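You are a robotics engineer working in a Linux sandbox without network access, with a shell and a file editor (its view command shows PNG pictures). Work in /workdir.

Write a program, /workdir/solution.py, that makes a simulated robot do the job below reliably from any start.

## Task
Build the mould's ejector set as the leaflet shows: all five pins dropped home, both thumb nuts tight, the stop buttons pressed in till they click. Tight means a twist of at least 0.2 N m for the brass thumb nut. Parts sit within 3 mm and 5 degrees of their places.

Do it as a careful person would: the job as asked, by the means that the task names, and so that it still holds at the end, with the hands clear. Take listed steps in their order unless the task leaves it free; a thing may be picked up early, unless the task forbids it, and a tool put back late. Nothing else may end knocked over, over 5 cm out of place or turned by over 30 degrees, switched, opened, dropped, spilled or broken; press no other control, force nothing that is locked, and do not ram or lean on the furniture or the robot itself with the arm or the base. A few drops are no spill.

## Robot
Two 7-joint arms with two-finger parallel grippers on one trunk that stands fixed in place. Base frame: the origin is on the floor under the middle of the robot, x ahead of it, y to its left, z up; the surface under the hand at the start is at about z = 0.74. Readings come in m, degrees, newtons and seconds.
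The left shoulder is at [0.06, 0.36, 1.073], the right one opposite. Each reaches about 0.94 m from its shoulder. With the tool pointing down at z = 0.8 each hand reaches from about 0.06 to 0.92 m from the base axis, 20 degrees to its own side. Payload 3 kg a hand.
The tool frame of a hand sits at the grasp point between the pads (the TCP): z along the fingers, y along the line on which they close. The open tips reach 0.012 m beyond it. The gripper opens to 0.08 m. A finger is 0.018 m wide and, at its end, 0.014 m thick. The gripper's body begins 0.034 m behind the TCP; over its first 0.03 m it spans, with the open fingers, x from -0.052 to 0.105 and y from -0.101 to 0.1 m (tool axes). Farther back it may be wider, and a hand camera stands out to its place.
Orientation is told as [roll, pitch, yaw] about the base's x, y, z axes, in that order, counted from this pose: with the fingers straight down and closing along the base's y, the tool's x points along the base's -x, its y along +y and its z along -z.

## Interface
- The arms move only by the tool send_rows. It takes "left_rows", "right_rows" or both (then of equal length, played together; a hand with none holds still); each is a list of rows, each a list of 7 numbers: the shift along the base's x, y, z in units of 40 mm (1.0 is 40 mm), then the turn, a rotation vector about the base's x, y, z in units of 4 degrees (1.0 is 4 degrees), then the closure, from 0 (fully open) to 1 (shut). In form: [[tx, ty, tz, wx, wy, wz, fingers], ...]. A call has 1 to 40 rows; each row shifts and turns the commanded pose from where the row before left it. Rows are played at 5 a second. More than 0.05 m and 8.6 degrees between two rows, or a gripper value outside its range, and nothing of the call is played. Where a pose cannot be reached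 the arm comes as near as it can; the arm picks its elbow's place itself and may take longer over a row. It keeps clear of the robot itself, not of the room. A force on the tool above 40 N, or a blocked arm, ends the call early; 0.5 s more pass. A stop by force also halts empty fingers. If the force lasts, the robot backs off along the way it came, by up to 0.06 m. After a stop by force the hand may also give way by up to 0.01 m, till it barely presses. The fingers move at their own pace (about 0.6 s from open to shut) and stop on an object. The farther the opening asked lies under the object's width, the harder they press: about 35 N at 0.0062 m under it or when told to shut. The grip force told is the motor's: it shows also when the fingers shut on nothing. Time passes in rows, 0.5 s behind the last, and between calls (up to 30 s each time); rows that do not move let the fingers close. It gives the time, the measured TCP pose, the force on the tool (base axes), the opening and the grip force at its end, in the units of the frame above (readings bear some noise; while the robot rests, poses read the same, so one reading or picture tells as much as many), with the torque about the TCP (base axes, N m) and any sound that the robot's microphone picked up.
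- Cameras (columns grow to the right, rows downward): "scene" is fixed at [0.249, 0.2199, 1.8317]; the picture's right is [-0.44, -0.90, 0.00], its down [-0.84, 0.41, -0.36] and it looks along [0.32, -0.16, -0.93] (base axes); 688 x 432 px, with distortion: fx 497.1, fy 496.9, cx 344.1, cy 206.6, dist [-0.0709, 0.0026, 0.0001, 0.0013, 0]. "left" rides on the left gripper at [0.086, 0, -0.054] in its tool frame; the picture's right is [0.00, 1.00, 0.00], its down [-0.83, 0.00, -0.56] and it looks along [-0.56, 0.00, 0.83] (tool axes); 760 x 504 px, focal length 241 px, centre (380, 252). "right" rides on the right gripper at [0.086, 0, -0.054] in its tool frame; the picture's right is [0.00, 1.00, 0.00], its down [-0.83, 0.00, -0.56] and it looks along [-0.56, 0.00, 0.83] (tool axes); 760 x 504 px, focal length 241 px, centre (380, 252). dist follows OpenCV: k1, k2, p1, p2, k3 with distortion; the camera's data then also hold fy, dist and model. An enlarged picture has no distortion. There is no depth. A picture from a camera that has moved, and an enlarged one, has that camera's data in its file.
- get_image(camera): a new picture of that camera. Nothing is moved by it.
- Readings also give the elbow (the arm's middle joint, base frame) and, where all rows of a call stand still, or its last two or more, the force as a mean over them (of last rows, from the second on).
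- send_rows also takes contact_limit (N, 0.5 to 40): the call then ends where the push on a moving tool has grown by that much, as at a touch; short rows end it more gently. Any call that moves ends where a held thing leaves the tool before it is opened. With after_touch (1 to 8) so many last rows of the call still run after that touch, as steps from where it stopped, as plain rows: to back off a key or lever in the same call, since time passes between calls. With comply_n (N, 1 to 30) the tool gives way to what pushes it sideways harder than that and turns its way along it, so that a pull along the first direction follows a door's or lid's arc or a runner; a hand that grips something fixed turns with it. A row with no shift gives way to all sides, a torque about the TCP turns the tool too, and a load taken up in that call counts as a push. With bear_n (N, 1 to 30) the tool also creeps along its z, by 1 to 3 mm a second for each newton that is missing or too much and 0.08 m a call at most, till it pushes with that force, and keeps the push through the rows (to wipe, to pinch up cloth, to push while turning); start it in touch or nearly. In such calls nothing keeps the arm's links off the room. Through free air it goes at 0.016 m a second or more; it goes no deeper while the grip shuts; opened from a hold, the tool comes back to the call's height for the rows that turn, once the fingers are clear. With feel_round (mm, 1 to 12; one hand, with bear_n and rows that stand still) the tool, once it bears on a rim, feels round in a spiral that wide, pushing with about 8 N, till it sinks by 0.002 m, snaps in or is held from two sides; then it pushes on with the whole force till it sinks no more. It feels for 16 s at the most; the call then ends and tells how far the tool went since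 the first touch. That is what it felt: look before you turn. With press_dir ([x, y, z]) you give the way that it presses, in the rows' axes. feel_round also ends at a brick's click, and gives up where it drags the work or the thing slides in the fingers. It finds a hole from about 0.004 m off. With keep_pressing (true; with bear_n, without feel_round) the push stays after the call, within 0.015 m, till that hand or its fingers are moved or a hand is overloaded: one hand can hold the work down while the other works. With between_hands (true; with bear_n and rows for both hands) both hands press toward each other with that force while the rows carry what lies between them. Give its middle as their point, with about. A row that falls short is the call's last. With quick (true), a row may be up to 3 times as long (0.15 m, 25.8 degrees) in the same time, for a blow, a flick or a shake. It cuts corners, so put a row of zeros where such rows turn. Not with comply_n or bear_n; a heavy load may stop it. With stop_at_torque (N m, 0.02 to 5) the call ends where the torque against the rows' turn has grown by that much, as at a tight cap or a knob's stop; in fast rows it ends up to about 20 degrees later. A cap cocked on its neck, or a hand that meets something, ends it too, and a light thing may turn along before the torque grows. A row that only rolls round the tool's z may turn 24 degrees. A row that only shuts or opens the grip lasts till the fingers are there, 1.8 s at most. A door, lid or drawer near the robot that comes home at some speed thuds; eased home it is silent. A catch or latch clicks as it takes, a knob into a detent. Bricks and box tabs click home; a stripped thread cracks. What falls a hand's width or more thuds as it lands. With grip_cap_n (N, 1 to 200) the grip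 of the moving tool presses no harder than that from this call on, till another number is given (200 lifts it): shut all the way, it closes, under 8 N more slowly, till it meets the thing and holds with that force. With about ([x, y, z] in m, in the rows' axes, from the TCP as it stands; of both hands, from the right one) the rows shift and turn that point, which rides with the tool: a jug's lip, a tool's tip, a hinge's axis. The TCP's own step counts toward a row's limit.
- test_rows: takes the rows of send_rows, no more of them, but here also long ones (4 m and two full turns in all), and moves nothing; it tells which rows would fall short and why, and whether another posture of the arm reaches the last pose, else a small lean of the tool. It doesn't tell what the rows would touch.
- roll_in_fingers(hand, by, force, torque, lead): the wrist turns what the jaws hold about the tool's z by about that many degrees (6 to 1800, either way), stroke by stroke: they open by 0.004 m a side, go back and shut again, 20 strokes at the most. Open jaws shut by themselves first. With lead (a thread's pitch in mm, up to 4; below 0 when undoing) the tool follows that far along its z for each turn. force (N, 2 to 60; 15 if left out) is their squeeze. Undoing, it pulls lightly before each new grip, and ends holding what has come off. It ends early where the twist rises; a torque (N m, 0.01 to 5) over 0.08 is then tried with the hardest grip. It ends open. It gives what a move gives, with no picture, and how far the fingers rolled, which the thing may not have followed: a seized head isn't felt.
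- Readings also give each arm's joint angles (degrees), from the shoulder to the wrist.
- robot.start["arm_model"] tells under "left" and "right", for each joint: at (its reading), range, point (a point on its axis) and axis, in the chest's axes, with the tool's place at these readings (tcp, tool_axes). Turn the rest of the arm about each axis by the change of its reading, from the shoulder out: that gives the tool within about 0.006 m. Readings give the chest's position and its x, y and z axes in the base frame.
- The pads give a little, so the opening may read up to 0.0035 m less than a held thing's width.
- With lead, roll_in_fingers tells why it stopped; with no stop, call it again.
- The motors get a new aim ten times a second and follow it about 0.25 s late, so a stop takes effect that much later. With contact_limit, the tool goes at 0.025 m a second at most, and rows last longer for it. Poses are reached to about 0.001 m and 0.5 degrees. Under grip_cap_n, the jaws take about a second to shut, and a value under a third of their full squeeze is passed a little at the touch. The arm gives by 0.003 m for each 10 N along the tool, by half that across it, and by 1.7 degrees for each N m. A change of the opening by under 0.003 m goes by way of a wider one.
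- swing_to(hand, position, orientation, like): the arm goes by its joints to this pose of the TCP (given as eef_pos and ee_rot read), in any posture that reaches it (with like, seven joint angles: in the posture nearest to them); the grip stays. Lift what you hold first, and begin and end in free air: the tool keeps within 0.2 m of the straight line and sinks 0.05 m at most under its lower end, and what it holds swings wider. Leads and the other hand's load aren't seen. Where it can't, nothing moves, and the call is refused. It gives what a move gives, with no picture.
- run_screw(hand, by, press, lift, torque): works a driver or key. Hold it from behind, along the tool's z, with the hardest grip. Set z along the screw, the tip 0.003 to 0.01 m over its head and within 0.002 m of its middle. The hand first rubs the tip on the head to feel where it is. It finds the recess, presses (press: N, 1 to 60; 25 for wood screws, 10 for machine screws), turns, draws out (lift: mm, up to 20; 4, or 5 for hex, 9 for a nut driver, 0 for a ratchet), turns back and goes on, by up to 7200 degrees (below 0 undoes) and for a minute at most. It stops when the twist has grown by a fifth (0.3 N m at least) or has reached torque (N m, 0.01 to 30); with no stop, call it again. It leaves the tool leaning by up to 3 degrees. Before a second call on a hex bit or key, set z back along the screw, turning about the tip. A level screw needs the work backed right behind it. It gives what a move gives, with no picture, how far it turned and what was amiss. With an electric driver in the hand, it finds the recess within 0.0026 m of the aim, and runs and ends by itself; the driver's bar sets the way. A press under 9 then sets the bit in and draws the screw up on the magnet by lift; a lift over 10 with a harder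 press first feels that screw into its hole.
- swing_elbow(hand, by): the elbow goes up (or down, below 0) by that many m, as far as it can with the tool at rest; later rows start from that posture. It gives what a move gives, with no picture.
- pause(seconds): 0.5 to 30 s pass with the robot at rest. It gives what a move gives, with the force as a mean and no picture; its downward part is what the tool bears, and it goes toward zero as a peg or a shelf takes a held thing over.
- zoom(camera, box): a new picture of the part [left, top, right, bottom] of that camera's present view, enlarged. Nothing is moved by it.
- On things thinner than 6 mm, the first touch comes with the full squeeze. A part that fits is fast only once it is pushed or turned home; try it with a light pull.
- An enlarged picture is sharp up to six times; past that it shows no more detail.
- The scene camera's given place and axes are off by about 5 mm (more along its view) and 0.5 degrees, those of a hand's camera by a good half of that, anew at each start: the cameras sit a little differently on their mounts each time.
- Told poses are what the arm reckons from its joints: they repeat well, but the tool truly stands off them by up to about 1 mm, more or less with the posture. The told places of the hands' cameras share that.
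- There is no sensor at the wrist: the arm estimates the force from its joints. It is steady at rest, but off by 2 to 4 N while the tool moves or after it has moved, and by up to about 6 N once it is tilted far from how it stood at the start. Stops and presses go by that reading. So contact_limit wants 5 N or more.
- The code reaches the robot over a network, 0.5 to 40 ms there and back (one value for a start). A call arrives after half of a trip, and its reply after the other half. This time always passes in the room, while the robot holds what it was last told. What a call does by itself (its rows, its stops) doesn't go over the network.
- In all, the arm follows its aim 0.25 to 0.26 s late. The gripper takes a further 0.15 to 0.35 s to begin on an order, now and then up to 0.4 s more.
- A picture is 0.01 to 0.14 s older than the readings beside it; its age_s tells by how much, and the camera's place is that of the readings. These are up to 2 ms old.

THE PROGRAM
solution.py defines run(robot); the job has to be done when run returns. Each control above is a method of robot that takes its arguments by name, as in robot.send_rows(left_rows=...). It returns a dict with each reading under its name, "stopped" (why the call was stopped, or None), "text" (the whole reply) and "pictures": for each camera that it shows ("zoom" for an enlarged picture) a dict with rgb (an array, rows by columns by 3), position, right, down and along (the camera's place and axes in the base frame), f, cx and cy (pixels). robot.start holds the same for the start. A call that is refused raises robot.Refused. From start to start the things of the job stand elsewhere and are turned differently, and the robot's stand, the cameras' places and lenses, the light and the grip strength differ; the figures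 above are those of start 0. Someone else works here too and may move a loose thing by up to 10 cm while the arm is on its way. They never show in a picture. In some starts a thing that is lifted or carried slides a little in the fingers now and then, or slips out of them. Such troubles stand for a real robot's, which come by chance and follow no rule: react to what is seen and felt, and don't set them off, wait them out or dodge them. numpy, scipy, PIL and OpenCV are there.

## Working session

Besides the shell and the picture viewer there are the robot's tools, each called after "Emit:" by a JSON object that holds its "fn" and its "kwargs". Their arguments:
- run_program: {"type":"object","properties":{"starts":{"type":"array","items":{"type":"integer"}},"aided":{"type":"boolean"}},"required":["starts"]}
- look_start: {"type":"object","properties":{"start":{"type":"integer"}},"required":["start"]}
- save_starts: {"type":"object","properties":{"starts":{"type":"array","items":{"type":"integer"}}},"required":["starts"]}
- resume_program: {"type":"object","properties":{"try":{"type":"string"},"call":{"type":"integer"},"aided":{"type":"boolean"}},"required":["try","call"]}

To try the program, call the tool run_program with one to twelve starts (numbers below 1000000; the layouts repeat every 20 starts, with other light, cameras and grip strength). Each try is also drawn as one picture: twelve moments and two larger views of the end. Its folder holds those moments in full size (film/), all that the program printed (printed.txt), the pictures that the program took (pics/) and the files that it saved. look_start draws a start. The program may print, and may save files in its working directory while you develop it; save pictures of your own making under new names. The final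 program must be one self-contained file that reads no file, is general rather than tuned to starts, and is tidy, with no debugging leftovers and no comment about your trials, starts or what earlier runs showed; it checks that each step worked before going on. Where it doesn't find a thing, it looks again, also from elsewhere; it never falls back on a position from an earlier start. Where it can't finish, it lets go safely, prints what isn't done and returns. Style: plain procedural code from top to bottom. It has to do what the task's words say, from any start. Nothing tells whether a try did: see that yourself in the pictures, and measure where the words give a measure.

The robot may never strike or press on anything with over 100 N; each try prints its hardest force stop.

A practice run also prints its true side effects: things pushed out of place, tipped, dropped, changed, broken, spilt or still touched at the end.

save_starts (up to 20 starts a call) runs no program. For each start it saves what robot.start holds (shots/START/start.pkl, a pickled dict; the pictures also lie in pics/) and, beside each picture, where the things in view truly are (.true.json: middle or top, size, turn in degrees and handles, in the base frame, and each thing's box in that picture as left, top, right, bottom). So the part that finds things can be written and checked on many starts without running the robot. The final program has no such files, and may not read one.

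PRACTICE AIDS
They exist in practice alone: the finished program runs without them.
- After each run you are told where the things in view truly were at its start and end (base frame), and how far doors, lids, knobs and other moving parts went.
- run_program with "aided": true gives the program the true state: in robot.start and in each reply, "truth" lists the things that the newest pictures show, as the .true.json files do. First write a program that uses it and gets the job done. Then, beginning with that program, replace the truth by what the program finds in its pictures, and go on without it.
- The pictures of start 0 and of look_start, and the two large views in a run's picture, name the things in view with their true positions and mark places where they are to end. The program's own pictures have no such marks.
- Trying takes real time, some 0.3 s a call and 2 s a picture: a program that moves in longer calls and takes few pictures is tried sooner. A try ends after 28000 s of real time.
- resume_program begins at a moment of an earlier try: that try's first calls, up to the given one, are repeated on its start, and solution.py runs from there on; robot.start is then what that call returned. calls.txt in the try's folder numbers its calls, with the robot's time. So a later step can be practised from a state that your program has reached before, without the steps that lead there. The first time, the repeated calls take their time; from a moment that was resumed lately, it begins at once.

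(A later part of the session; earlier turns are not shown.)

```bash
cd /workdir; cat src/c_see.py | head -420
```

```text
# ---------------------------------------------------------------- pictures

def camera_view(picture, tool, correction):
    """A picture's lens with its camera's true place and axes (rows: right, down, along)."""
    axes = CAMERA_AXES @ tool[:3, :3].T
    return {"f": picture["f"], "centre": np.array([picture["cx"], picture["cy"]]),
            "at": apply(tool, CAMERA_AT) + correction[:3] @ axes,
            "axes": Rotation.from_rotvec(correction[3:], degrees=True).as_matrix().T @ axes}


def project(view, points):
    local = (np.asarray(points, float) - view["at"]) @ view["axes"].T
    return view["centre"] + view["f"] * local[..., :2] / np.maximum(local[..., 2:], 1.0)


def toward(view, pixel, z):
    """The point at height z that a pixel shows."""
    ray = np.r_[pixel - view["centre"], view["f"]] @ view["axes"]
    return view["at"] + ray * (z - view["at"][2]) / min(ray[2], -1e-3)


def sample(image, pixels):
    pixels = np.clip(pixels - 0.5, -9, 9999).astype(np.float32)
    return cv2.remap(image, pixels[..., 0], pixels[..., 1], cv2.INTER_LINEAR)


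def cover(mask, view, points):
    """Blanks out of a mask what a convex body hides."""
    hull = cv2.convexHull(np.clip(project(view, points), -5000, 5000).astype(np.int32))
    cv2.fillConvexPoly(mask, hull, 0)


def develop(hand, picture, tool, opening):
    """Makes a view of a picture: colours with the table as grey, and a mask of what the hand leaves free."""
    view = camera_view(picture, tool, world["correction"][hand])
    rgb = np.asarray(picture["rgb"], np.float32)
    if hand not in world["balance"]:
        grey = np.median(rgb[100:300, 150:610].reshape(-1, 3), axis=0)
        world["balance"][hand] = grey.mean() / grey
    free = np.ones(rgb.shape[:2], np.float32)
    for low, high in hand_boxes(opening)[:6] + [((-40, -110, -60), (20, 110, -33))]:
        cover(free, view, apply(tool, corners(low, high)))
    view.update(rgb=rgb * world["balance"][hand], free=cv2.erode(free, np.ones((7, 7))),
                raw=picture, tool=tool, hand=hand)
    return view


def look(hand, points=None, past_load=True):
    """A new view from a hand's camera, enlarged to show these points if any are given."""
    tool = tool_now(hand)
    if points is None:
        picture = world["robot"].get_image(camera=hand)["pictures"][hand]
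    else:
        whole = camera_view(LENS, tool, world["correction"][hand])
        pixels = np.clip(project(whole, points), 0, (760, 480))
        half = np.array([380, 252]) * np.clip((np.ptp(pixels, axis=0) / (760, 504)).max() + 0.03, 1 / 6, 0.99)
        middle = np.clip((pixels.min(0) + pixels.max(0)) / 2, half, (760, 504) - half)
        box = [int(round(v)) for v in (*(middle - half), *(middle + half))]
        picture = world["robot"].zoom(camera=hand, box=box)["pictures"]["zoom"]
    view = develop(hand, picture, tool, opening_now(hand))
    if world["held"] and past_load:
        cover(view["free"], view, around(world["held"]["kind"], tool @ world["held"]["grip"], 1))
    return view


def unhidden(eye, points, blocks):
    """Which of the points no column hides from an eye."""
    points = np.reshape(points, (-1, 3))
    paths = points + (eye - points) * np.linspace(0.01, 0.7, 40)[:, None, None]
    return np.all([beyond(paths, block).min(0) > 0 for block in blocks], axis=0)


def leaflet_corners(pose):
    return apply(pose, [(x, y, z) for x in (-214, 214) for y, z in ((-100, 0), (100, 0), (0, 268))])


def overhead(view, z, step):
    """The view as seen from straight above on the plane at height z: colours, mask, and x, y of each pixel."""
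    height, width = view["free"].shape
    seen = np.array([toward(view, (u, v), z)[:2] for u in (0, width) for v in (0, height)])
    drop = view["at"][2] - z
    low = np.maximum.reduce([seen.min(0), view["at"][:2] - 1.1 * drop, TABLE_LOW])
    high = np.minimum.reduce([seen.max(0), view["at"][:2] + 1.1 * drop, TABLE_HIGH])
    high = np.maximum(high, low + 20 * step)
    grid = np.stack(np.meshgrid(np.arange(low[0], high[0], step), np.arange(low[1], high[1], step), [z]), -1)[:, :, 0]
    free = view["free"].copy()
    for leaflet in world["things"]["leaflet"]:
        cover(free, view, leaflet_corners(leaflet))
    pixels = project(view, grid)
    return sample(view["rgb"], pixels), sample(free, pixels) > 0.99, grid[..., :2]


def in_sight(view, points):
    pixels = project(view, np.reshape(points, (1, -1, 3)))
    return sample(view["free"], pixels)[0] > 0.99


def coloured(rgb, kind):
    """Mask of the pixels that have the colour of this kind of thing."""
    hue, saturation, value = cv2.split(cv2.cvtColor(cv2.GaussianBlur(rgb, (0, 0), 0.8), cv2.COLOR_RGB2HSV))
    if kind in ("core", "rail", "pin", "button"):
        return (saturation < 0.25) | (value * saturation < 25)
    middle, spread, least = {"red": (2, 15, 0.5), "green": (142, 30, 0.35), "spring": (228, 22, 0.45),
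                             "rack": (35, 14, 0.36), "nut": (44, 17, 0.48), "sprue": (40, 20, 0.4)}[kind]
    return (abs(wrap(hue - middle)) < spread) & (saturation > least) & (value * saturation > 12)


# ---------------------------------------------------------------- finding things roughly

def blobs(view, kind, z, step=1.0):
    """Patches of a kind's colour on the plane at height z: (middle, length, width, yaw, area, whole in view)."""
    rgb, free, grid = overhead(view, z, step)
    mask = (coloured(rgb, kind) & free).astype(np.uint8)
    mask = cv2.morphologyEx(mask, cv2.MORPH_CLOSE, np.ones((3, 3), np.uint8))
    inner = cv2.erode(free.astype(np.uint8), np.ones((5, 5), np.uint8), borderValue=0)
    found = []
    for outline in cv2.findContours(mask, cv2.RETR_EXTERNAL, cv2.CHAIN_APPROX_NONE)[0]:
        area = cv2.contourArea(outline) * step ** 2
        if area > 100:
            middle, (a, b), angle = cv2.minAreaRect(outline)
            whole = inner[outline[:, 0, 1], outline[:, 0, 0]].all()
            found.append((grid[0, 0] + step * np.array(middle), step * max(a, b), step * min(a, b),
                          angle if a >= b else angle + 90, area, whole))
    return found


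def find_slabs(view, kind, base=TABLE):
    """Plates and the pin block, by their colour and size."""
    length, width, height = SIZE[kind]
    slack = 45 if kind == "rack" else 20
    return [frame(*middle, base, yaw) for middle, long, wide, yaw, area, whole in blobs(view, kind, base + height - 6)
            if whole and -8 < long - length < slack and -8 < wide - width < slack and area > 0.75 * length * width]


def find_springs(view):
    return [frame(*middle, TABLE) for middle, long, wide, _, area, whole in blobs(view, "spring", TABLE + 15)
            if whole and 15 < wide < 28 and long < 60 and area > 200]


def find_nuts(view):
    """Brass discs of a nut's size with little of that colour round them."""
    rgb, free, grid = overhead(view, TABLE + 12, 1.0)
    brass = coloured(rgb, "nut").astype(np.float32)
    radius = np.hypot(*np.mgrid[-21:22, -21:22])
    ring, outside = (radius > 5) & (radius < 11.5), (radius > 17) & (radius < 21)
    score = cv2.filter2D(brass, -1, ring / ring.sum() - 1.5 * outside / outside.sum())
    score = cv2.GaussianBlur(score, (0, 0), 1.5) * cv2.erode(free.astype(np.uint8), np.ones((27, 27), np.uint8), borderValue=0)
    return [frame(*grid[i, j], TABLE) for i, j in peaks(score, 0.6, 21)]


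def peaks(score, least, apart):
    tops = np.argwhere((score >= cv2.dilate(score, np.ones((apart, apart), np.uint8))) & (score > least))
    kept = []
    for top in tops:
        if all(distance(top, other) > apart / 2 for other in kept):
            kept.append(top)
    return kept


def dark_spots(view, z):
    """Holes of about 10 mm in bare steel at height z."""
    rgb, free, grid = overhead(view, z, 1.0)
    grey = cv2.GaussianBlur(rgb.mean(2), (0, 0), 1.3)
    plain = cv2.GaussianBlur(rgb.min(2) / (rgb.max(2) + 1), (0, 0), 1.3) > 0.7
    steel = grey * plain * free
    rim = np.min([np.roll(steel, (round(7 * np.cos(a)), round(7 * np.sin(a))), (0, 1))
                  for a in np.arange(8) * np.pi / 4], axis=0)
    score = cv2.GaussianBlur(np.maximum((rim - grey) / (rim + 10), 0) * free, (0, 0), 1.0)
    return np.array([grid[i, j] for i, j in peaks(score, 0.17, 11)]).reshape(-1, 2)


def find_core(view):
    """The bare core plate, by the pattern of its five holes."""
    spots = dark_spots(view, CORE_TOP)
    pattern = [(x, y, 0) for x, y in PIN_HOLES + [(0, 0)]]
    best, least = [], 7.0
    for a, b in itertools.permutations(spots, 2):
        if abs(distance(a, b) - 87) < 4:
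            for skew in (-23, 23):
                pose = frame(*(a + b) / 2, TABLE, np.degrees(np.arctan2(*(a - b)[::-1])) + skew)
                misses = np.linalg.norm(apply(pose, pattern)[:, None, :2] - spots, axis=2).min(1)
                if np.sort(misses)[:4].sum() < least:
                    best, least = [pose], np.sort(misses)[:4].sum()
    return best


def find_rails(view):
    """Standing rails: two holes with an even steel strip between them that stands out from its sides."""
    found = []
    grey = view["rgb"].mean(2)
    for a, b in itertools.combinations(dark_spots(view, TABLE + 62), 2):
        if abs(distance(a, b) - 110) < 4:
            pose = frame(*(a + b) / 2, TABLE, np.degrees(np.arctan2(*(a - b)[::-1])))
            lines = [[(x, y, 62) for x in range(-44, 45, 4)] for y in (-14, -4, 4, 14)]
            shade = np.log(sample(grey, project(view, apply(pose, lines))) + 5)
            steps = np.median(abs(shade[[1, 2]] - shade[[0, 3]]), axis=1)
            if abs(np.diff(shade[1:3])).max() < 0.16 and steps.max() > 0.25:
                found.append(pose)
    return found


def find_leaflet(views):
    """The leaflet's pose, from where its white face borders on darker ground."""
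    along = [(x, -96.5, 0) for x in range(-200, 201, 25)]
    slope = np.array([0, 0.342, 0.940])
    sides = [[np.array([s * 210, -96.5, 0]) + k * slope for k in range(15, 280, 30)] for s in (-1, 1)]
    border = np.array(along + sides[0] + sides[1])
    inward = np.array([slope] * len(along) + [(1, 0, 0)] * len(sides[0]) + [(-1, 0, 0)] * len(sides[1]))
    shades = [np.log(cv2.GaussianBlur(view["rgb"].min(2), (0, 0), 1.0) + 10) for view in views]
    best = np.array([950.0, 0.0, -90.0])
    for span, step, gap in (((300, 420, 44), (12, 30, 4), 14), ((16, 40, 5), (3, 5, 1), 6)):
        axes = [np.arange(b - s, b + s + 0.1, d) for b, s, d in zip(best, span, step)]
        places = np.stack(np.meshgrid(axes[0], axes[1], [TABLE]), -1).reshape(-1, 1, 3)
        top = -np.inf
        for yaw in axes[2]:
            score = 0
            for view, shade in zip(views, shades):
                inner, outer = (project(view, places + apply(frame(0, 0, 0, yaw), border + s * gap * inward)) for s in (1, -1))
                seen = sample(view["free"], inner) * sample(view["free"], outer) > 0.99
                score = score + (np.clip(sample(shade, inner) - sample(shade, outer), -0.6, 0.6) * seen).sum(1)
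            if score.max() > top:
                top, best = score.max(), np.array([*places[score.argmax(), 0, :2], yaw])
    return frame(best[0], best[1], TABLE, best[2]), top


def find(view, kind):
    """The poses of the things of a kind that stand loose in this view."""
    if kind in ("red", "green", "rack"):
        found = find_slabs(view, kind)
    else:
        found = {"core": find_core, "rail": find_rails, "spring": find_springs, "nut": find_nuts}[kind](view)
    if kind in ("core", "rack"):
        return found
    fixed = obstacles(but=movables() + [("leaflet", pose) for pose in loose("leaflet")])
    top = [(share * SIZE[kind][0], 0, SIZE[kind][2]) for share in (-0.367, 0, 0.367)]
    return [pose for pose in found if unhidden(view["at"], apply(pose, top), fixed).all()]


def turned_like(pose, other):
    """The same pose or its twin, half a turn round, whichever is nearer to another."""
    return pose if abs(wrap(heading(pose) - heading(other))) < 90 else pose @ frame(0, 0, 0, 180)


def buttons_in_front(view, rack):
    """The pin block's pose, turned so that the black buttons are where its frame has them."""
    twins = [rack, rack @ frame(0, 0, 0, 180)]
    spots = [(x + dx, y + dy, 49) for x, y in RACK_SLOTS["button"] for dx in range(-12, 13, 3) for dy in range(-12, 13, 3)]
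    dark = [np.sort(sample(view["rgb"][..., 0].copy(), project(view, [apply(twin, spots)]))[0])[:30].mean() for twin in twins]
    return twins[int(np.argmin(dark))]


def notice(view, kinds=FREE_STANDING):
    """Brings what is known of the loose things up to date with a view."""
    for kind in kinds:
        known, found = world["things"][kind], find(view, kind)
        if kind == "core" and known:
            continue
        if kind == "rack":
            fits = [fit(view, kind, pose, (18, 18, 0, 4, 0, 0)) for pose in found]
            found = [pose for pose, share in fits if share > (0.6 if known and same_place(kind, pose, known[0]) else 0.25)]
            found = [turned_like(pose, known[0]) if known else buttons_in_front(view, pose) for pose in found]
        found = [new for new in found if all(upright(old) for old in known if same_place(kind, old, new))]
        others = [old for old in known if not any(same_place(kind, old, new) for new in found)]
        others.sort(key=lambda old: in_sight(view, around(kind, old, 5)).all())
        world["things"][kind] = (found + others)[:wanted(kind)]


# ---------------------------------------------------------------- measuring things closely

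def edges(kind, pose, eye):
    """Points on a thing's edges as seen from eye, and the edges' directions there, in its own frame."""
    found, eye = [], apply(inverse(pose), eye)
    facing = np.degrees(np.arctan2(eye[1], eye[0]))

    def line(a, b, count):
        a, b = np.array(a, float), np.array(b, float)
        found.extend((a + (b - a) * (k + 0.5) / count, (b - a) / np.linalg.norm(b - a)) for k in range(count))

    def rim(x, y, z, radius, count, span=360.0):
        for angle in np.radians(facing + span * ((np.arange(count) + 0.5) / count - 0.5)):
            found.append(((x + radius * np.cos(angle), y + radius * np.sin(angle), z), (-np.sin(angle), np.cos(angle), 0)))

    def flanks(radius, z0, z1, count):
        for side in (-1, 1):
            angle = np.radians(facing) + side * np.arccos(min(radius / max(np.hypot(eye[0], eye[1]), 1e-6), 1))
            line((radius * np.cos(angle), radius * np.sin(angle), z0), (radius * np.cos(angle), radius * np.sin(angle), z1), count)

    length, _, height = SIZE[kind]
    up, lying = pose[2, :3], abs(pose[2, 2]) < 0.7
    if kind in HEADED:
        for radius, z0, z1 in HEADED[kind]:
            for z in (z0, z1):
                rim(0, 0, z, radius - 0.7 * (radius > 12 and (eye[2] > z) == (z == z1)), int(8 + 3 * radius))
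            flanks(radius, z0, z1, int((z1 - z0) * 0.6 * np.hypot(eye[0], eye[1]) / np.linalg.norm(eye)))
        if kind == "nut":
            rim(0, 0, height * (eye[2] > 0), 3.5, 18)
        points, ways = (np.array(some, float) for some in zip(*found))
        paths = points + (eye - points) / np.linalg.norm(eye) * np.arange(1, 30)[:, None, None]
        inside = [(np.hypot(paths[..., 0], paths[..., 1]) < radius - 0.1) & (abs(2 * paths[..., 2] - z0 - z1) < z1 - z0 - 0.2)
                  for radius, z0, z1 in HEADED[kind]]
        shown = ~np.any(inside, axis=(0, 1))
        return points[shown], ways[shown]
    if kind in ROUND:
        rim(0, 0, height, length / 2 - 0.8 * (kind == "nut"), 40)
    else:
        box = corners(*bounds(kind))
        face = box[np.sort(np.argsort(box @ (up * (abs(up) == abs(up).max())))[4:])][[0, 1, 3, 2, 0]]
        face -= 0.15 * (kind == "rail") * np.sign(face - face[:4].mean(0))
        for a, b in zip(face, face[1:]):
            line(a, b, max(10, int(np.linalg.norm(b - a) / 5)))
    circles = {"core": [(x, y, 4.7) for x, y in PIN_HOLES] + [(0, 0, 5.7)],
               "red": [(x, y, 7.7) for x, y in PIN_HOLES] + [(0, 0, 8.7)] + [(x, y, 5.5) for x, y in POSTS],
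               "green": [(x, y, 5.4) for x, y in POSTS] + [(x, y, 3.5) for x, y in STUDS] + [(x, y, 3.2) for x, y in BUTTON_HOLES],
               "rail": [(55, 0, 4.6), (-55, 0, 4.6)], "nut": [(0, 0, 3.5)]}
    for x, y, radius in [] if lying else circles.get(kind, []):
        rim(x, y, height, radius, 24)
    for x, y in DOWELS if kind == "core" else []:
        rim(x, y, height + 14, 3.3, 16)
    if np.hypot(eye[0], eye[1]) > 0.45 * (eye[2] - height):
        if kind == "nut":
            rim(0, 0, 5, 12.5, 16, 150)
        if kind == "button":
            rim(0, 0, 9, 8, 24, 160)
            flanks(8, 9, 18, 6)
        if kind in PINS:
            rim(0, 0, 82, length / 2, 16, 160)
            rim(0, 0, 0.5, length / 2 - 3.5, 12, 130)
            flanks(length / 2 - 3, 3, 70, 16)
    return np.array([point for point, _ in found], float), np.array([way for _, way in found], float)


def hole_pixel(view, point):
    """Where in the picture the middle of a dark hole near this point is, or None if it is not round and dark."""
    grey = view["rgb"].mean(2)
    offsets = np.stack(np.meshgrid(*[np.arange(-9, 9.1, 0.25)] * 2, [0]), -1)[:, :, 0]
    radius = np.linalg.norm(offsets, axis=2)
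    for _ in range(4):
        patch = sample(grey, project(view, point + offsets))
        dark, bright = np.median(patch[radius < 2.5]), np.median(patch[(radius > 7) & (radius < 9)])
        weight = np.clip((0.7 * bright + 0.3 * dark - patch) / (0.4 * (bright - dark) + 1e-6), 0, 1) * (radius < 7.5)
        if dark > 0.6 * bright or weight.sum() < 500:
            return None
        point = point + (weight[..., None] * offsets).sum((0, 1)) / weight.sum()
    return project(view, point) if weight[radius > 6.8].sum() < 10 else None


def slopes(rgb, blur):
    """A picture's gradients across and down for each colour, and the brightness to measure them by."""
    rgb = cv2.GaussianBlur(rgb, (0, 0), blur)
    level = (cv2.GaussianBlur(rgb.max(2), (0, 0), 2 * blur) + 25) / (1.25 * np.hypot(blur, 1.0))
    return cv2.Sobel(rgb, cv2.CV_32F, 1, 0, ksize=1), cv2.Sobel(rgb, cv2.CV_32F, 0, 1, ksize=1), level


def steepness(gradients, pixels, normals):
    step = sample(gradients[0], pixels) * normals[..., :1] + sample(gradients[1], pixels) * normals[..., 1:]
    return np.linalg.norm(step, axis=-1)


def fit(view, kind, pose, spans, about=None):
    """Moves a thing's pose till its edges lie on the picture's; returns it and the share of edges met.

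    spans says how far it may shift and turn (x, y, z, yaw, pitch, roll) in the frame `about`, a level
    one at its middle unless given. Edges behind the hand or another thing are left out.
    """
    about = frame(*middle_of(kind, pose)) if about is None else about
    spans = np.array(spans, float)
    points, ways = edges(kind, pose, view["at"])
    shown = unhidden(view["at"], apply(pose, points), obstacles(but=[(kind, pose)]))
    if shown.sum() < 12:
        return pose, 0.0
    points, ways, free = points[shown], ways[shown], view["free"]
    local = apply(inverse(about) @ pose, points)
    way = project(view, apply(pose, points + 0.1 * ways)) - project(view, apply(pose, points))
    normals = way[:, ::-1] * (1, -1) / (np.linalg.norm(way, axis=1, keepdims=True) + 1e-9)
    per_mm = view["f"] / np.maximum((apply(pose, points) - view["at"]) @ view["axes"][2], 20)

    def pixels_at(shifts):
        turns = Rotation.from_euler("xyz", shifts[:, :2:-1], degrees=True).as_matrix()
        return project(view, apply(about, local @ turns.transpose(0, 2, 1) + shifts[:, None, :3]))

    lever = np.r_[1, 1, 1, [np.radians(np.linalg.norm(local, axis=1).max())] * 3]
    shift, reach = np.zeros(6), np.where(spans * lever > 1.5, spans, 0)
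    while (reach * lever).max() > 1.0:
        step = max((reach * lever).max() / 8, 0.5)
        axes = [s + np.linspace(-r, r, 2 * int(np.ceil(r * k / step)) + 1) for s, r, k in zip(shift, reach, lever)]
        shifts = np.stack(np.meshgrid(*axes), -1).reshape(-1, 6)
        gradients, scores = slopes(view["rgb"], max(0.45 * step * np.median(per_mm), 0.8)), []
        for some in np.array_split(shifts, len(shifts) // 1000 + 1):
            pixels = pixels_at(some)
            strength = steepness(gradients, pixels, normals) / (sample(gradients[2], pixels) + 1e-6)
            scores.append(np.where(sample(free, pixels) > 0.99, strength / (strength + 0.2), 0.25).mean(1))
        shift = shifts[np.concatenate(scores).argmax()]
        reach = np.minimum(reach, 1.5 * step / lever) * (step > 0.6)

    gradients, movable, share = slopes(view["rgb"], 0.9), spans > 0, 0.0
    grain = np.median(np.linalg.norm(gradients[0], axis=2) / gradients[2])
    for reach in (1.2, 0.7, 0.5):
        pixels = pixels_at(shift[None])[0]
        offsets = np.maximum(reach * per_mm, 2.0)[:, None] * np.linspace(-1, 1, 41)
        strength = steepness(gradients, pixels[:, None] + offsets[..., None] * normals[:, None], normals[:, None])
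        strength /= sample(gradients[2], pixels[:, None]) + 1e-6
        best = strength.argmax(1)
        peak = strength.max(1)
        tops = np.maximum(strength - 0.8 * peak[:, None], 0) * (abs(np.arange(41) - best[:, None]) < 8) + 1e-12
        targets = pixels + ((tops * offsets).sum(1) / tops.sum(1))[:, None] * normals
        visible = sample(free, pixels[None])[0] > 0.99
        met = visible & (best > 0) & (best < 40) & (peak > max(0.1, 3.5 * grain))
        if met.sum() < 12:
            return pose, 0.0

        def misses(values):
            shift[movable] = values
            return ((pixels_at(shift[None])[0] - targets) * normals).sum(1) / per_mm

        weights = met * peak / (peak + 0.15)
        solved = least_squares(lambda v: np.r_[weights * misses(v), 0.15 * v / spans[movable]], shift[movable],
                               loss="cauchy", f_scale=0.15)
        if (abs(solved.x) > 1.5 * spans[movable] + 1).any():
            return pose, 0.0
        close = met & (abs(misses(solved.x)) < np.maximum(0.45, 0.8 / per_mm))
```

```bash
cd /workdir; sed -n 420,603p src/c_see.py
```

```text
        close = met & (abs(misses(solved.x)) < np.maximum(0.45, 0.8 / per_mm))
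        share = close.sum() / max(visible.sum(), 0.3 * len(shown))
    return about @ frame(*shift) @ inverse(about) @ pose, share


def patches(view, kind):
    """The convex outlines, in pixels, of the patches of a kind's colour."""
    mask = (coloured(view["rgb"], kind) * view["free"]).astype(np.uint8)
    mask = cv2.morphologyEx(mask, cv2.MORPH_OPEN, np.ones((3, 3), np.uint8))
    gap = 2 * int(view["f"] / 200) + 3
    mask = cv2.morphologyEx(mask, cv2.MORPH_CLOSE, np.ones((gap, gap), np.uint8))
    outlines = cv2.findContours(mask, cv2.RETR_EXTERNAL, cv2.CHAIN_APPROX_SIMPLE)[0]
    return [cv2.convexHull(outline)[:, 0] + 0.5 for outline in outlines if cv2.contourArea(outline) > 60]


def fit_outline(view, kind, pose, outline, movable):
    """Moves a painted part's pose till it fills an outline; returns it and the mean misfit."""
    ways, body = compass(48), corners(*bounds(kind))
    if kind == "spring":
        body = np.array([(r * x, r * y, z) for r, z in ((8.5, 0), (10, 2), (10, 28), (8.5, 30)) for x, y in ways.T])
    about, shift = frame(*middle_of(kind, pose)), np.zeros(6)
    per_mm = view["f"] / max((about[:3, 3] - view["at"]) @ view["axes"][2], 20)
    inner = cv2.erode(view["free"], np.ones((9, 9)), borderValue=0)
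    shown = sample(inner, outline[(outline @ ways).argmax(0)][None])[0] > 0.99
    outermost = apply(pose, body)[(project(view, apply(pose, body)) @ ways).argmax(0)]
    shown &= unhidden(view["at"], outermost, obstacles(but=[(kind, other) for other in loose(kind)]))
    if shown.sum() < 18:
        return pose, np.inf

    def moved(values):
        shift[movable] = values
        return about @ frame(*shift) @ inverse(about) @ pose

    def misses(values):
        reach = (project(view, apply(moved(values), body)) @ ways).max(0) - (outline @ ways).max(0)
        return np.r_[reach[shown] / per_mm, 0.01 * values]

    solved = least_squares(misses, np.zeros(len(movable)), loss="soft_l1", f_scale=0.4, max_nfev=30)
    return moved(solved.x), abs(solved.fun[:shown.sum()]).mean()


def refine(view, kind, pose, reach):
    """A loose part's exact pose in a close view, or None if it is not within reach of where it was."""
    turns = kind not in ROUND or not upright(pose)
    level = abs(pose[2, :3]).max() > 0.999
    if kind == "spring" or (kind in PAINTED and not level):
        middle = project(view, middle_of(kind, pose))
        outlines = sorted(patches(view, kind), key=lambda outline: distance(outline.mean(0), middle))
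        if not outlines:
            return None
        seen, misfit = fit_outline(view, kind, pose, outlines[0], [0, 1, 3][:2 + turns])
        return seen if misfit < 0.8 and distance(seen[:, 3], pose[:, 3]) < 2 * reach else None
    seen, share = fit(view, kind, pose, (reach, reach, 0, turns * 0.6 * reach, 0, 0))
    return seen if share > (0.6 if kind == "rail" else 0.45) else None


# ---------------------------------------------------------------- finding a part that has strayed

def grounds():
    """The heights of the flat tops on which a part could have landed."""
    tops = [pose[2, 3] + SIZE[kind][2] for kind, pose in bodies() if SIZE[kind][1] > 50 and kind != "leaflet" and upright(pose)]
    return sorted({TABLE, *np.round(tops)})


def study(view, kind, outline, blocks):
    """The pose of the painted part that fills an outline: at rest on something flat, or else leaning."""
    middle, (a, b), angle = cv2.minAreaRect(outline.astype(np.float32))
    way = np.array([np.cos(np.radians(angle + 90 * (a < b))), np.sin(np.radians(angle + 90 * (a < b)))])
    options = [(None, np.inf)]
    for ground, (rest, (_, _, height)) in itertools.product(grounds(), RESTS[kind].items()):
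        point, ahead = (toward(view, middle + k * way, ground + height) for k in (0, 1))
        if abs(ground_at(point, blocks) - ground) < 2:
            turns = kind not in ROUND or rest != "upright"
            pose = resting(kind, rest, *point[:2], ground, turns * np.degrees(np.arctan2(*(ahead - point)[1::-1])))
            options.append(fit_outline(view, kind, pose, outline, [0, 1, 3][:2 + turns]))
    pose, misfit = min(options, key=lambda option: option[1])
    if pose is not None and kind != "spring" and (misfit > 0.8 or refine(view, kind, pose, 3) is None):
        pose, misfit = fit_outline(view, kind, pose, outline, [0, 1, 2, 3, 4, 5])
    return pose if misfit < 1 and middle_of(kind, pose)[2] > TABLE else None


def hunt(view, kind, rest, ground, step=1.2, sight=(0, 0, 1)):
    """The poses, best first, at which a view shows edges like those of a part in this rest on this ground.

    sight points from the part toward the camera.
    """
    sight, plane = np.divide(sight, sight[2]), min(2 * RESTS[kind][rest][2], 8 if kind in ROUND else np.inf)
    rgb, free, grid = overhead(view, ground + plane, step)
    across, down, level = slopes(rgb, 1.0)
    steep = np.array([np.linalg.norm(down * cos - across * sin, axis=2) / level for cos, sin in compass(24).T[:12].tolist()])
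    steep = np.maximum(steep - np.roll(steep, 6, 0), 0)
    border = int(max(SIZE[kind]) * (1 + np.linalg.norm(sight[:2])) / step)
    steep = np.pad(steep / (steep + 0.15) * free, ((0, 0), (border, border), (border, border))).astype(np.float32)
    best, turn = np.zeros(free.shape, np.float32), np.zeros(free.shape)
    for yaw in range(0, 180, 2) if kind not in ROUND else range(0, 360, 6 if rest in ("lying", "leaning") else 360):
        pose = resting(kind, rest, 0, 0, -plane, yaw)
        points, ways = edges(kind, pose, 1e4 * sight)
        points, ways = (some - some[:, 2:] * sight for some in (apply(pose, points), ways @ pose[:3, :3].T))
        places = np.round(points / step).astype(int) + border
        lines = np.round(np.degrees(np.arctan2(ways[:, 1], ways[:, 0])) / 15).astype(int) % 12
        score = sum(steep[k, y:y + free.shape[0], x:x + free.shape[1]] for k, (x, y, _) in zip(lines, places)) / len(points)
        turn[score > best] = yaw
        best = np.maximum(best, score)
    found = sorted(peaks(best, 0.3, 11), key=lambda top: -best[tuple(top)])
    return [resting(kind, rest, *grid[i, j], ground, turn[i, j]) for i, j in found[:6]]


def lumps(view, kind, ground):
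    """Points over a ground that have edges all round them at a nut's or button's radius, as (score, point)."""
    rgb, free, grid = overhead(view, ground + 8, 1.0)
    across, down, level = slopes(rgb, 1.0)
    radius, sides = SIZE[kind][0] // 2, []
    for cos, sin in compass(16).T.tolist():
        outward = across * cos + down * sin
        steep = np.linalg.norm(np.maximum(outward, 0) if kind == "button" else outward, axis=2) / level * free
        steep = np.max([np.roll(steep, (-round(r * sin), -round(r * cos)), (0, 1))
                        for r in range(radius * 7 // 8, radius + 4)], axis=0)
        sides.append(steep / (steep + 0.3))
    score = cv2.GaussianBlur(np.sort(sides, axis=0)[:8].mean(0), (0, 0), 1.0)
    return [(score[i, j], np.array([*grid[i, j], ground + 8])) for i, j in peaks(score, 0.4, 15)]


def identify(hand, kind, point):
    """The pose of the nut or button at one of those points, from an enlarged picture; None if there is none."""
    view, options = look(hand, point + corners([-22] * 3, [22] * 3)), []
    for rest in ("upright", "on_head", "lying", "leaning")[:len(RESTS[kind]) - 1]:
        turns = rest in ("lying", "leaning")
        guesses = [resting(kind, rest, point[0], point[1], point[2] - 8, yaw) for yaw in range(0, 360, 30 if turns else 360)]
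        pose, _ = max((fit(view, kind, pose, (8, 8, 0, 20 * turns, 0, 0)) for pose in guesses), key=lambda option: option[1])
        options.append(fit(view, kind, pose, (1.5, 1.5, 0, 5 * turns, 0, 0)))
    pose, share = max(options, key=lambda option: option[1])
    return pose if share > 0.5 and has_colour(view, kind, pose) else None


def has_colour(view, kind, pose):
    """Whether the top of a thing in this pose has the colour of its kind."""
    rim = apply(pose, edges(kind, pose, middle_of(kind, pose) + (0, 0, 1e4))[0])
    return coloured(sample(view["rgb"], project(view, [0.7 * rim + 0.3 * rim.mean(0)])), kind).mean() > 0.55


def examine(view, kind):
    """The exact poses of the parts of a kind that lie loose in a close view, however and on whatever."""
    blocks = obstacles(but=[(kind, pose) for pose in loose(kind)])
    if kind in PAINTED:
        view = dict(view, free=view["free"].copy())
        for name, place in world["built"]:
            if name == kind:
                cover(view["free"], view, around(kind, seat(place)))
        options = [study(view, kind, outline, blocks) for outline in patches(view, kind)]
    else:
        rough = [in_slot(kind, slot) for slot in RACK_SLOTS.get(kind, []) if world["things"]["rack"]]
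        for ground, rest in itertools.product(grounds(), RESTS[kind]) if kind == "rail" else []:
            rough += [pose for pose in hunt(view, kind, rest, ground) if (rest != "on_end" or ground == TABLE)
                      and abs(ground_at(middle_of(kind, pose), blocks) - ground) < 2]
        fits = [fit(view, kind, pose, (3, 3, 0, 0 if kind in ROUND else 2, 0, 0)) for pose in rough if has_colour(view, kind, pose)]
        options = [pose for pose, share in sorted(fits, key=lambda option: -option[1]) if share > (0.5 if kind in ROUND else 0.8)]
    if kind in HEADED:
        spots = sorted((spot for ground in grounds() for spot in lumps(view, kind, ground)), key=lambda spot: -spot[0])
        spots = [point for _, point in spots if abs(ground_at(point, blocks) + 8 - point[2]) < 2
                 and unhidden(view["at"], point + (0, 0, 5), blocks).all() and has_colour(view, kind, about_middle(kind, *point))]
        options += [identify(view["hand"], kind, point) for point in spots[:3]]
    found = []
    for pose in options:
        if pose is None or (pose[:2, 3] < TABLE_LOW).any() or (pose[:2, 3] > TABLE_HIGH).any():
            continue
        if unhidden(view["at"], middle_of(kind, pose) + (0, 0, 5), blocks).all():
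            found.append(pose)
            blocks = np.r_[blocks, columns(kind, frame(0, 0, 20) @ pose)]
    return found


def confirm(view, kind, pose, reach):
    """A loose part's exact pose. If it is not there as thought, notes what the view shows instead."""
    seen = refine(view, kind, pose, reach)
    forget(kind, pose)
    for found in examine(view, kind) if seen is None else [seen]:
        remember(kind, found)
        twin = min(twins(kind, found), key=lambda twin: abs(twin - pose)[:3, :3].sum())
        if seen is None and abs(around(kind, twin) - around(kind, pose)).max() < 2 * reach:
            seen = twin
    if seen is None:
        world["lost_at"] = middle_of(kind, pose)
        raise Mishap("the %s is not where it was" % kind)
    return seen
```

```bash
cd /workdir; sed -n 1,300p src/d_work.py
```

```text
# ---------------------------------------------------------------- getting to know the table

def survey():
    """Looks the table over from above with both hands, from further places while something is missing."""
    views = []
    stations = [("left", 520, 120), ("left", 560, 420), ("right", 440, -100), ("right", 560, -420),
                ("right", 650, -200), ("right", 380, -380), ("left", 670, 380), ("left", 380, 300), ("left", 600, 100)]
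    for number, (hand, x, y) in enumerate(stations):
        if number >= 4 and all(len(loose(kind)) >= wanted(kind) for kind in FREE_STANDING):
            break
        pose = np.array([0, 0, 0, 0, 20, 0], float)
        pose[:3] = (x, y, TABLE + (480 if number < 4 else 420)) - apply(tool_of(pose), CAMERA_AT)
        head_for(hand, pose)
        views.append(look(hand))
        if number == 3:
            world["things"]["leaflet"] = [find_leaflet(views)[0]]
        for kinds in (FREE_STANDING[:2], FREE_STANDING[2:]):
            for view in views if number == 3 else views[-1:] if number > 3 else []:
                notice(view, kinds)
    if not loose("core"):
        raise Trouble("the core plate is not to be seen")


def over(hand, point, z, yaw=None, turns=(0, 25, -25, 50, -50, 80, -80, 115, -115, 150, -150)):
    """A pose with the tool straight down over a point and the camera seeing it, as near to a yaw as there is room."""
    yaw = pose_now(hand)[3] if yaw is None else yaw
    inward = np.array([60, 360 * SIDE[hand]]) - point[:2]
    blocks, best, least = obstacles(), None, np.inf
    for back, turn in itertools.product((0, 25, -25, 50, -50, 90, -90), turns):
        tool = tool_of([*(point[:2] + back * inward / np.linalg.norm(inward)), z, yaw + turn, 0, 0])
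        cost = abs(turn) / 10 + abs(back) / 4
        if cost < least:
            cost += pose_cost(hand, tool, hand_points(80), blocks) + 20 * (not unhidden(apply(tool, CAMERA_AT), point, blocks).all())
        if cost < least:
            best, least = pose_of(hand, tool), cost
    return best


def look_down(hand, point, z, yaw=None, half=170):
    """A view from over a point of all within some distance of it, or None if the hand cannot get there."""
    spot = over(hand, point, z, yaw)
    if spot is None or not head_for(hand, spot):
        return None
    return look(hand, apply(frame(*point[:2], TABLE + 30, spot[3]), corners((-0.85 * half, -1.1 * half, 0), (0.75 * half, 1.1 * half, 0))))


def hand_for(point):
    """The hand at work, unless the point is well on the other one's side."""
    return world["busy"] if SIDE[world["busy"]] * point[1] > -120 else HANDS[int(point[1] < 0)]


def calibrate(hand):
    """Works out how a hand's camera truly sits, from the core plate's holes seen from several sides."""
    holes = np.array([(x, y, CORE_TOP - TABLE) for x, y in PIN_HOLES + [(0, 0)]], float)
    sightings, used = [], 0
    for turn, rise, ahead, aside in ((0, 200, 0, 90), (-85, 100, 50, -60), (10, 95, -20, -70), (95, 150, 30, 70),
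                                     (40, 150, 0, 0), (-50, 170, 20, 50), (80, 120, 0, -50)):
        core = world["things"]["core"][0]
        yaw = middle_yaw(hand, core[:3, 3]) + turn * SIDE[hand]
        pose = over(hand, apply(frame(*core[:2, 3], CORE_TOP + 60, yaw), (ahead, aside, 0)), CORE_TOP + rise, yaw, (0, 15, -15, 30, -30))
        if used >= 4 or pose is None or not head_for(hand, pose):
            continue
        view = look(hand, around("core", core, -25))
        found = find_core(view) or find_core(look(hand))
        if not found:
            continue
        if distance(found[0][:, 3], core[:, 3]) > 20:
            sightings, used = [], 0
        core = world["things"]["core"][0] = turned_like(found[0], core)
        seen = [(view, hole, hole_pixel(view, apply(core, hole))) for hole in holes]
        seen = [sighting for sighting in seen if sighting[2] is not None]
        sightings += seen
        used += len(seen) >= 4
    if used < 3:
        raise Trouble("the %s camera could not see the core plate's holes" % hand)

    def misses(values):
        found = [0.015 * values[:3], 0.2 * values[3:6]]
        for view, hole, pixel in sightings:
            point = apply(frame(values[6], values[7], TABLE, values[8]), hole)
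            seen = project(camera_view(view["raw"], view["tool"], values[:6]), point)
            found.append((seen - pixel) * np.linalg.norm(point - view["at"]) / view["f"])
        return np.concatenate(found)

    solved = least_squares(misses, np.r_[np.zeros(6), core[:2, 3], heading(core)], loss="soft_l1", f_scale=0.2)
    world["correction"][hand] = solved.x[:6]
    world["things"]["core"] = [frame(*solved.x[6:8], TABLE, solved.x[8])]
    return solved


def search(kind):
    """Looks for a missing part: round where it was last known, then all over the table."""
    last, known = world["lost_at"], len(loose(kind))
    grid = sorted(itertools.product((330, 540, 750), range(-540, 541, 180)), key=lambda place: distance(place, last))
    for number, (x, y) in enumerate([last[:2], last[:2], *grid]):
        hand = hand_for((x, y))
        world["closure"][hand] = 0.0
        view = look_down(hand, np.array([x, y, CORE_TOP + 70]), TABLE + 280, middle_yaw(hand, (x, y)) + (-70, 70)[number % 2], 230)
        if view:
            notice(view)
            for pose in examine(view, kind) if kind in HANDLING else []:
                remember(kind, pose)
        if len(loose(kind)) > known:
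            return


# ---------------------------------------------------------------- planning how to take a part

def tip_depth(pitch):
    """How far the fingertips reach under the grasp point."""
    return 12 * np.cos(np.radians(pitch)) + 9 * abs(np.sin(np.radians(pitch)))


def grasps(kind, rest):
    """Ways to hold a part in one of its rests: its handling, the tool's pose in its frame, and a cost."""
    handling, found = HANDLING[kind], []
    if rest == "upright":
        pitches = (0,) if kind in PINS else (0, 12, -12, 24, -24) + (36, 48) * (kind in ROUND)
        shifts = {"green": (0, 8, -8, 16, -16), "rail": (0, 10, -10)}.get(kind, (0,))
        for pitch, shift in itertools.product(pitches, shifts):
            tool = tool_of([shift, 0, handling["height"] - 12 + tip_depth(pitch), 90 * (kind == "red"), pitch, 0])
            cost = {"nut": 0.4, "button": 4}.get(kind, 0) * abs(pitch) + 0.6 * abs(shift)
            found.append(dict(handling, tool=tool, cost=cost, least=handling["width"] - 4))
        return found
    flat = inverse(resting(kind, rest, 0, 0, 0, 0))
    for along, height, yaw, pitch, width, drop in FALLEN.get((kind, rest), []):
        tool = flat @ tool_of([along, 0, height + tip_depth(pitch), yaw, pitch, 0])
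        found.append(dict(handling, tool=tool, cost=0, width=width, least=width - 4, wide=width + 18, loose=width + 12,
                          drop=drop, slack=min(handling["slack"], (handling["entry"] - (drop or 0)) / 2)))
    if kind in ROUND:  # where it is hemmed in, any hold will do to bring it into the open
        width = np.hypot(*SIZE[kind][1:])
        for yaw, pitch in itertools.product(range(0, 360, 360 if rest == "on_head" else 30), (0, 25, 45)):
            tool = flat @ tool_of([0, 0, 1.5 + tip_depth(pitch), yaw, pitch, 0])
            found.append(dict(handling, tool=tool, cost=10 + 20 * (yaw % 90 > 0), width=width, least=4,
                              wide=width + 10, loose=width + 10, drop=None))
    return found


def ranked(hand, poses, tool, opening, blocks):
    """Those poses of a part at which the hand can hold it by a grasp, cheapest first, as (cost, pose)."""
    yaw, options = pose_now(hand)[3], []
    for pose in poses:
        cost = pose_cost(hand, pose @ tool, hand_points(opening), blocks)
        if cost < np.inf:
            options.append((cost + abs(pose_of(hand, pose @ tool)[3] - yaw) / 40, pose))
    return sorted(options, key=lambda option: option[0])


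def first_in_reach(hand, poses, tool, opening, blocks):
    """The cheapest of those poses that the robot, too, says it can reach."""
    for _, pose in ranked(hand, poses, tool, opening, blocks)[:8]:
        if in_reach(hand, pose @ tool):
            return pose
        world["failed"].append((hand, pose @ tool))
    raise Mishap("the %s hand cannot reach there" % hand)


def plan(kind, pose, goals, seated, blocks):
    """The cheapest way to bring a part to one of some goals, in the set or on the table; None if there is none."""
    best = {"cost": np.inf}
    for hand, grasp in itertools.product(HANDS, grasps(kind, rest_of(kind, pose))):
        cost = grasp["cost"] + 2 * (hand != world["busy"]) + max(-SIDE[hand] * pose[1, 3], 0) / 40
        if cost >= best["cost"] or (seated and grasp["drop"] is None):
            continue
        taking = ranked(hand, twins(kind, pose), grasp["tool"], grasp["wide"], blocks)
        ends = [frame(0, 0, grasp["drop"] if seated else 0) @ goal for goal in goals]
        giving = ranked(hand, ends, grasp["tool"], grasp["loose"], blocks) if taking else []
        if giving and cost + taking[0][0] + giving[0][0] < best["cost"]:
            best = dict(grasp, cost=cost + taking[0][0] + giving[0][0], hand=hand, kind=kind, pose=pose,
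                        yaw=pose_of(hand, taking[0][1] @ grasp["tool"])[3], goals=None if seated else goals)
    return best if best["cost"] < np.inf else None


def open_ground(kind, pose, blocks):
    """Up to two places on the table that have much room round them and are not far from a part."""
    grid = np.stack(np.meshgrid(np.arange(420, 751, 15), np.arange(-450, 451, 15), [TABLE + 1]), -1)[:, :, 0]
    room = np.min([beyond(grid, block) for block in blocks[1:]], axis=0) - SIZE[kind][0] / 2
    score = np.where(room > 10, np.minimum(room, 100) - np.linalg.norm(grid - pose[:3, 3], axis=2) / 12, -99)
    return [grid[i, j, :2] for i, j in sorted(peaks(score, -98, 13), key=lambda top: -score[tuple(top)])[:2]]


def way_for(kind, pose, goal=None, but=()):
    """A plan to build a part in; failing that, to stand it up or out in the open; else None."""
    blocks = obstacles([(kind, pose), *but])
    way = None if goal is None else plan(kind, pose, twins(kind, goal), True, blocks)
    for rest in ("upright", "on_end", "tipping", rest_of(kind, pose)) if kind not in PINS else ():
        if way is None and rest in RESTS[kind]:
            stands = [resting(kind, rest, x, y, TABLE, yaw) for x, y in open_ground(kind, pose, blocks) for yaw in range(0, 360, 20)]
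            stands += [stand @ about_middle(kind, 0, 0, SIZE[kind][2] / 2, 180) for stand in stands if rest != "upright"]
            way = plan(kind, pose, stands, False, blocks)
    return way


def shut_in(rail, steps):
    """Whether a loose rail could no longer be taken once these steps are done."""
    blocks = obstacles(movables(), [(kind, seat(place)) for kind, place in steps])
    return not any(ranked(hand, twins("rail", rail), grasp["tool"], grasp["wide"], blocks)
                   for hand in HANDS for grasp in grasps("rail", rest_of("rail", rail)))


def way_to_make_room(kind, pose, goal):
    """A plan to move away a loose part that hems this one in."""
    for name, other in movables():
        if 15 < distance(other[:, 3], pose[:, 3]) < 250 and way_for(kind, pose, goal, but=[(name, other)]):
            way = way_for(name, other)
            if way:
                return way
    raise Trouble("there is no room to take the %s" % kind)


# ---------------------------------------------------------------- taking a part

def inspect(kind, pose, way):
    """Looks down on a part and what stands round it; returns its exact pose."""
    point = np.r_[middle_of(kind, pose)[:2], summit(kind, pose)]
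    hand = way["hand"] if way else hand_for(point)
    world["closure"][hand] = 1 - HANDLING[kind]["wide"] / 80
    view = look_down(hand, point, max(TABLE + 215, point[2] + 110), way["yaw"] if way else None)
    if view is None:
        world["failed"].append((hand, tool_now(hand)))
        forget(kind, pose)
        world["lost_at"] = point
        raise Mishap("the %s hand found no place to look at the %s from" % (hand, kind))
    slot = slot_under(kind, pose)
    notice(view)
    if slot:
        rack = refine(view, "rack", world["things"]["rack"][0], 6)
        if rack is not None:
            world["things"]["rack"] = [rack]
        pose = in_slot(kind, slot)
    return confirm(view, kind, pose, 8 if not slot else 4 if kind in PINS else 2)


def centred(grip, kind):
    """A part's pose in the tool's frame once the pads have pushed it to the middle and squared it."""
    across = grip[1, :3]
    across = across * ((1, 1, 0) if kind in ROUND and abs(across[2]) < 0.7 else abs(across) == abs(across).max())
    square = np.eye(4)
    square[:3, :3] = Rotation.from_rotvec(np.cross(grip[:3, :3] @ across, (0, 1, 0))).as_matrix()
    middle = middle_of(kind, grip)
    return frame(middle[0], 0, middle[2]) @ square @ frame(*-middle) @ grip


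def take(way):
    """Grips a part as planned and lifts it."""
    hand, kind, pose = way["hand"], way["kind"], way["pose"]
    blocks, top = obstacles(but=[(kind, pose)]), summit(kind, pose)
    pose = first_in_reach(hand, twins(kind, pose), way["tool"], way["wide"], blocks)
    world["closure"][hand] = 1 - way["wide"] / 80
    travel(hand, raised(pose_of(hand, pose @ way["tool"]), top + 30))
    view = look(hand, around(kind, pose, 10))
    if unhidden(view["at"], [*middle_of(kind, pose)[:2], top], blocks).all():
        pose = confirm(view, kind, way["pose"], 3) @ inverse(way["pose"]) @ pose
    target = pose_of(hand, pose @ way["tool"])
    glide(hand, raised(target, top + 18))
    settle(hand, raised(target, top + 18), within=0.6)
    touched = not glide(hand, target, step=5, contact_limit=8)
    if pose_now(hand)[2] < target[2] + 2.5:
        if touched:
            glide(hand, raised(pose_now(hand), pose_now(hand)[2] + 1))
        set_opening(hand, 0)
    if not way["least"] < opening_now(hand) < way["width"] + 2:
        world["failed"].append((hand, tool_of(target)))
        set_opening(hand, way["wide"])
        glide(hand, raised(pose_now(hand), top + 40))
        raise Mishap("the fingers did not get hold of the %s" % kind)
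    forget(kind, way["pose"])
    world["held"] = dict(way, pose=pose, grip=centred(inverse(tool_now(hand)) @ pose, kind))
    glide(hand, raised(pose_now(hand), pose_now(hand)[2] + (48 if kind in PINS else 25)), step=12)


def fetch(kind, goal):
    """Finds a part of this kind and takes it to be built in; says whether it holds it, or only had to move something."""
    if len(loose(kind)) < wanted(kind):
        search(kind)
    if not loose(kind):
        raise Trouble("no %s is to be seen" % kind)
    options = [(way_for(kind, pose, goal), pose) for pose in loose(kind)]
    options.sort(key=lambda option: np.inf if option[0] is None else option[0]["cost"])
    if kind == "rail":  # a rail in the set could shut the other one in
        options.sort(key=lambda option: (not shut_in(option[1], STEPS[:-2]), not shut_in(option[1], STEPS)))
    pose = inspect(kind, options[0][1], options[0][0])
    way = way_for(kind, pose, goal) or way_to_make_room(kind, pose, goal)
    take(way)
    if way["goals"]:
        set_down(way["goals"])
    return not way["goals"]


# ---------------------------------------------------------------- putting a part down or in

def measure_grip():
    """Sees how a plate or a rail lies in the fingers now; it may have slid. Round parts find their way by feel."""
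    held = world["held"]
    kind, tool = held["kind"], tool_now(held["hand"])
    if kind not in ROUND:
        view = look(held["hand"], around(kind, tool @ held["grip"], 6), past_load=False)
        seen, share = fit(view, kind, tool @ held["grip"], (7, 0.5, 7, 0.3, 7, 0.3), about=tool)
        if share > 0.4:
            held["grip"] = inverse(tool) @ seen
```

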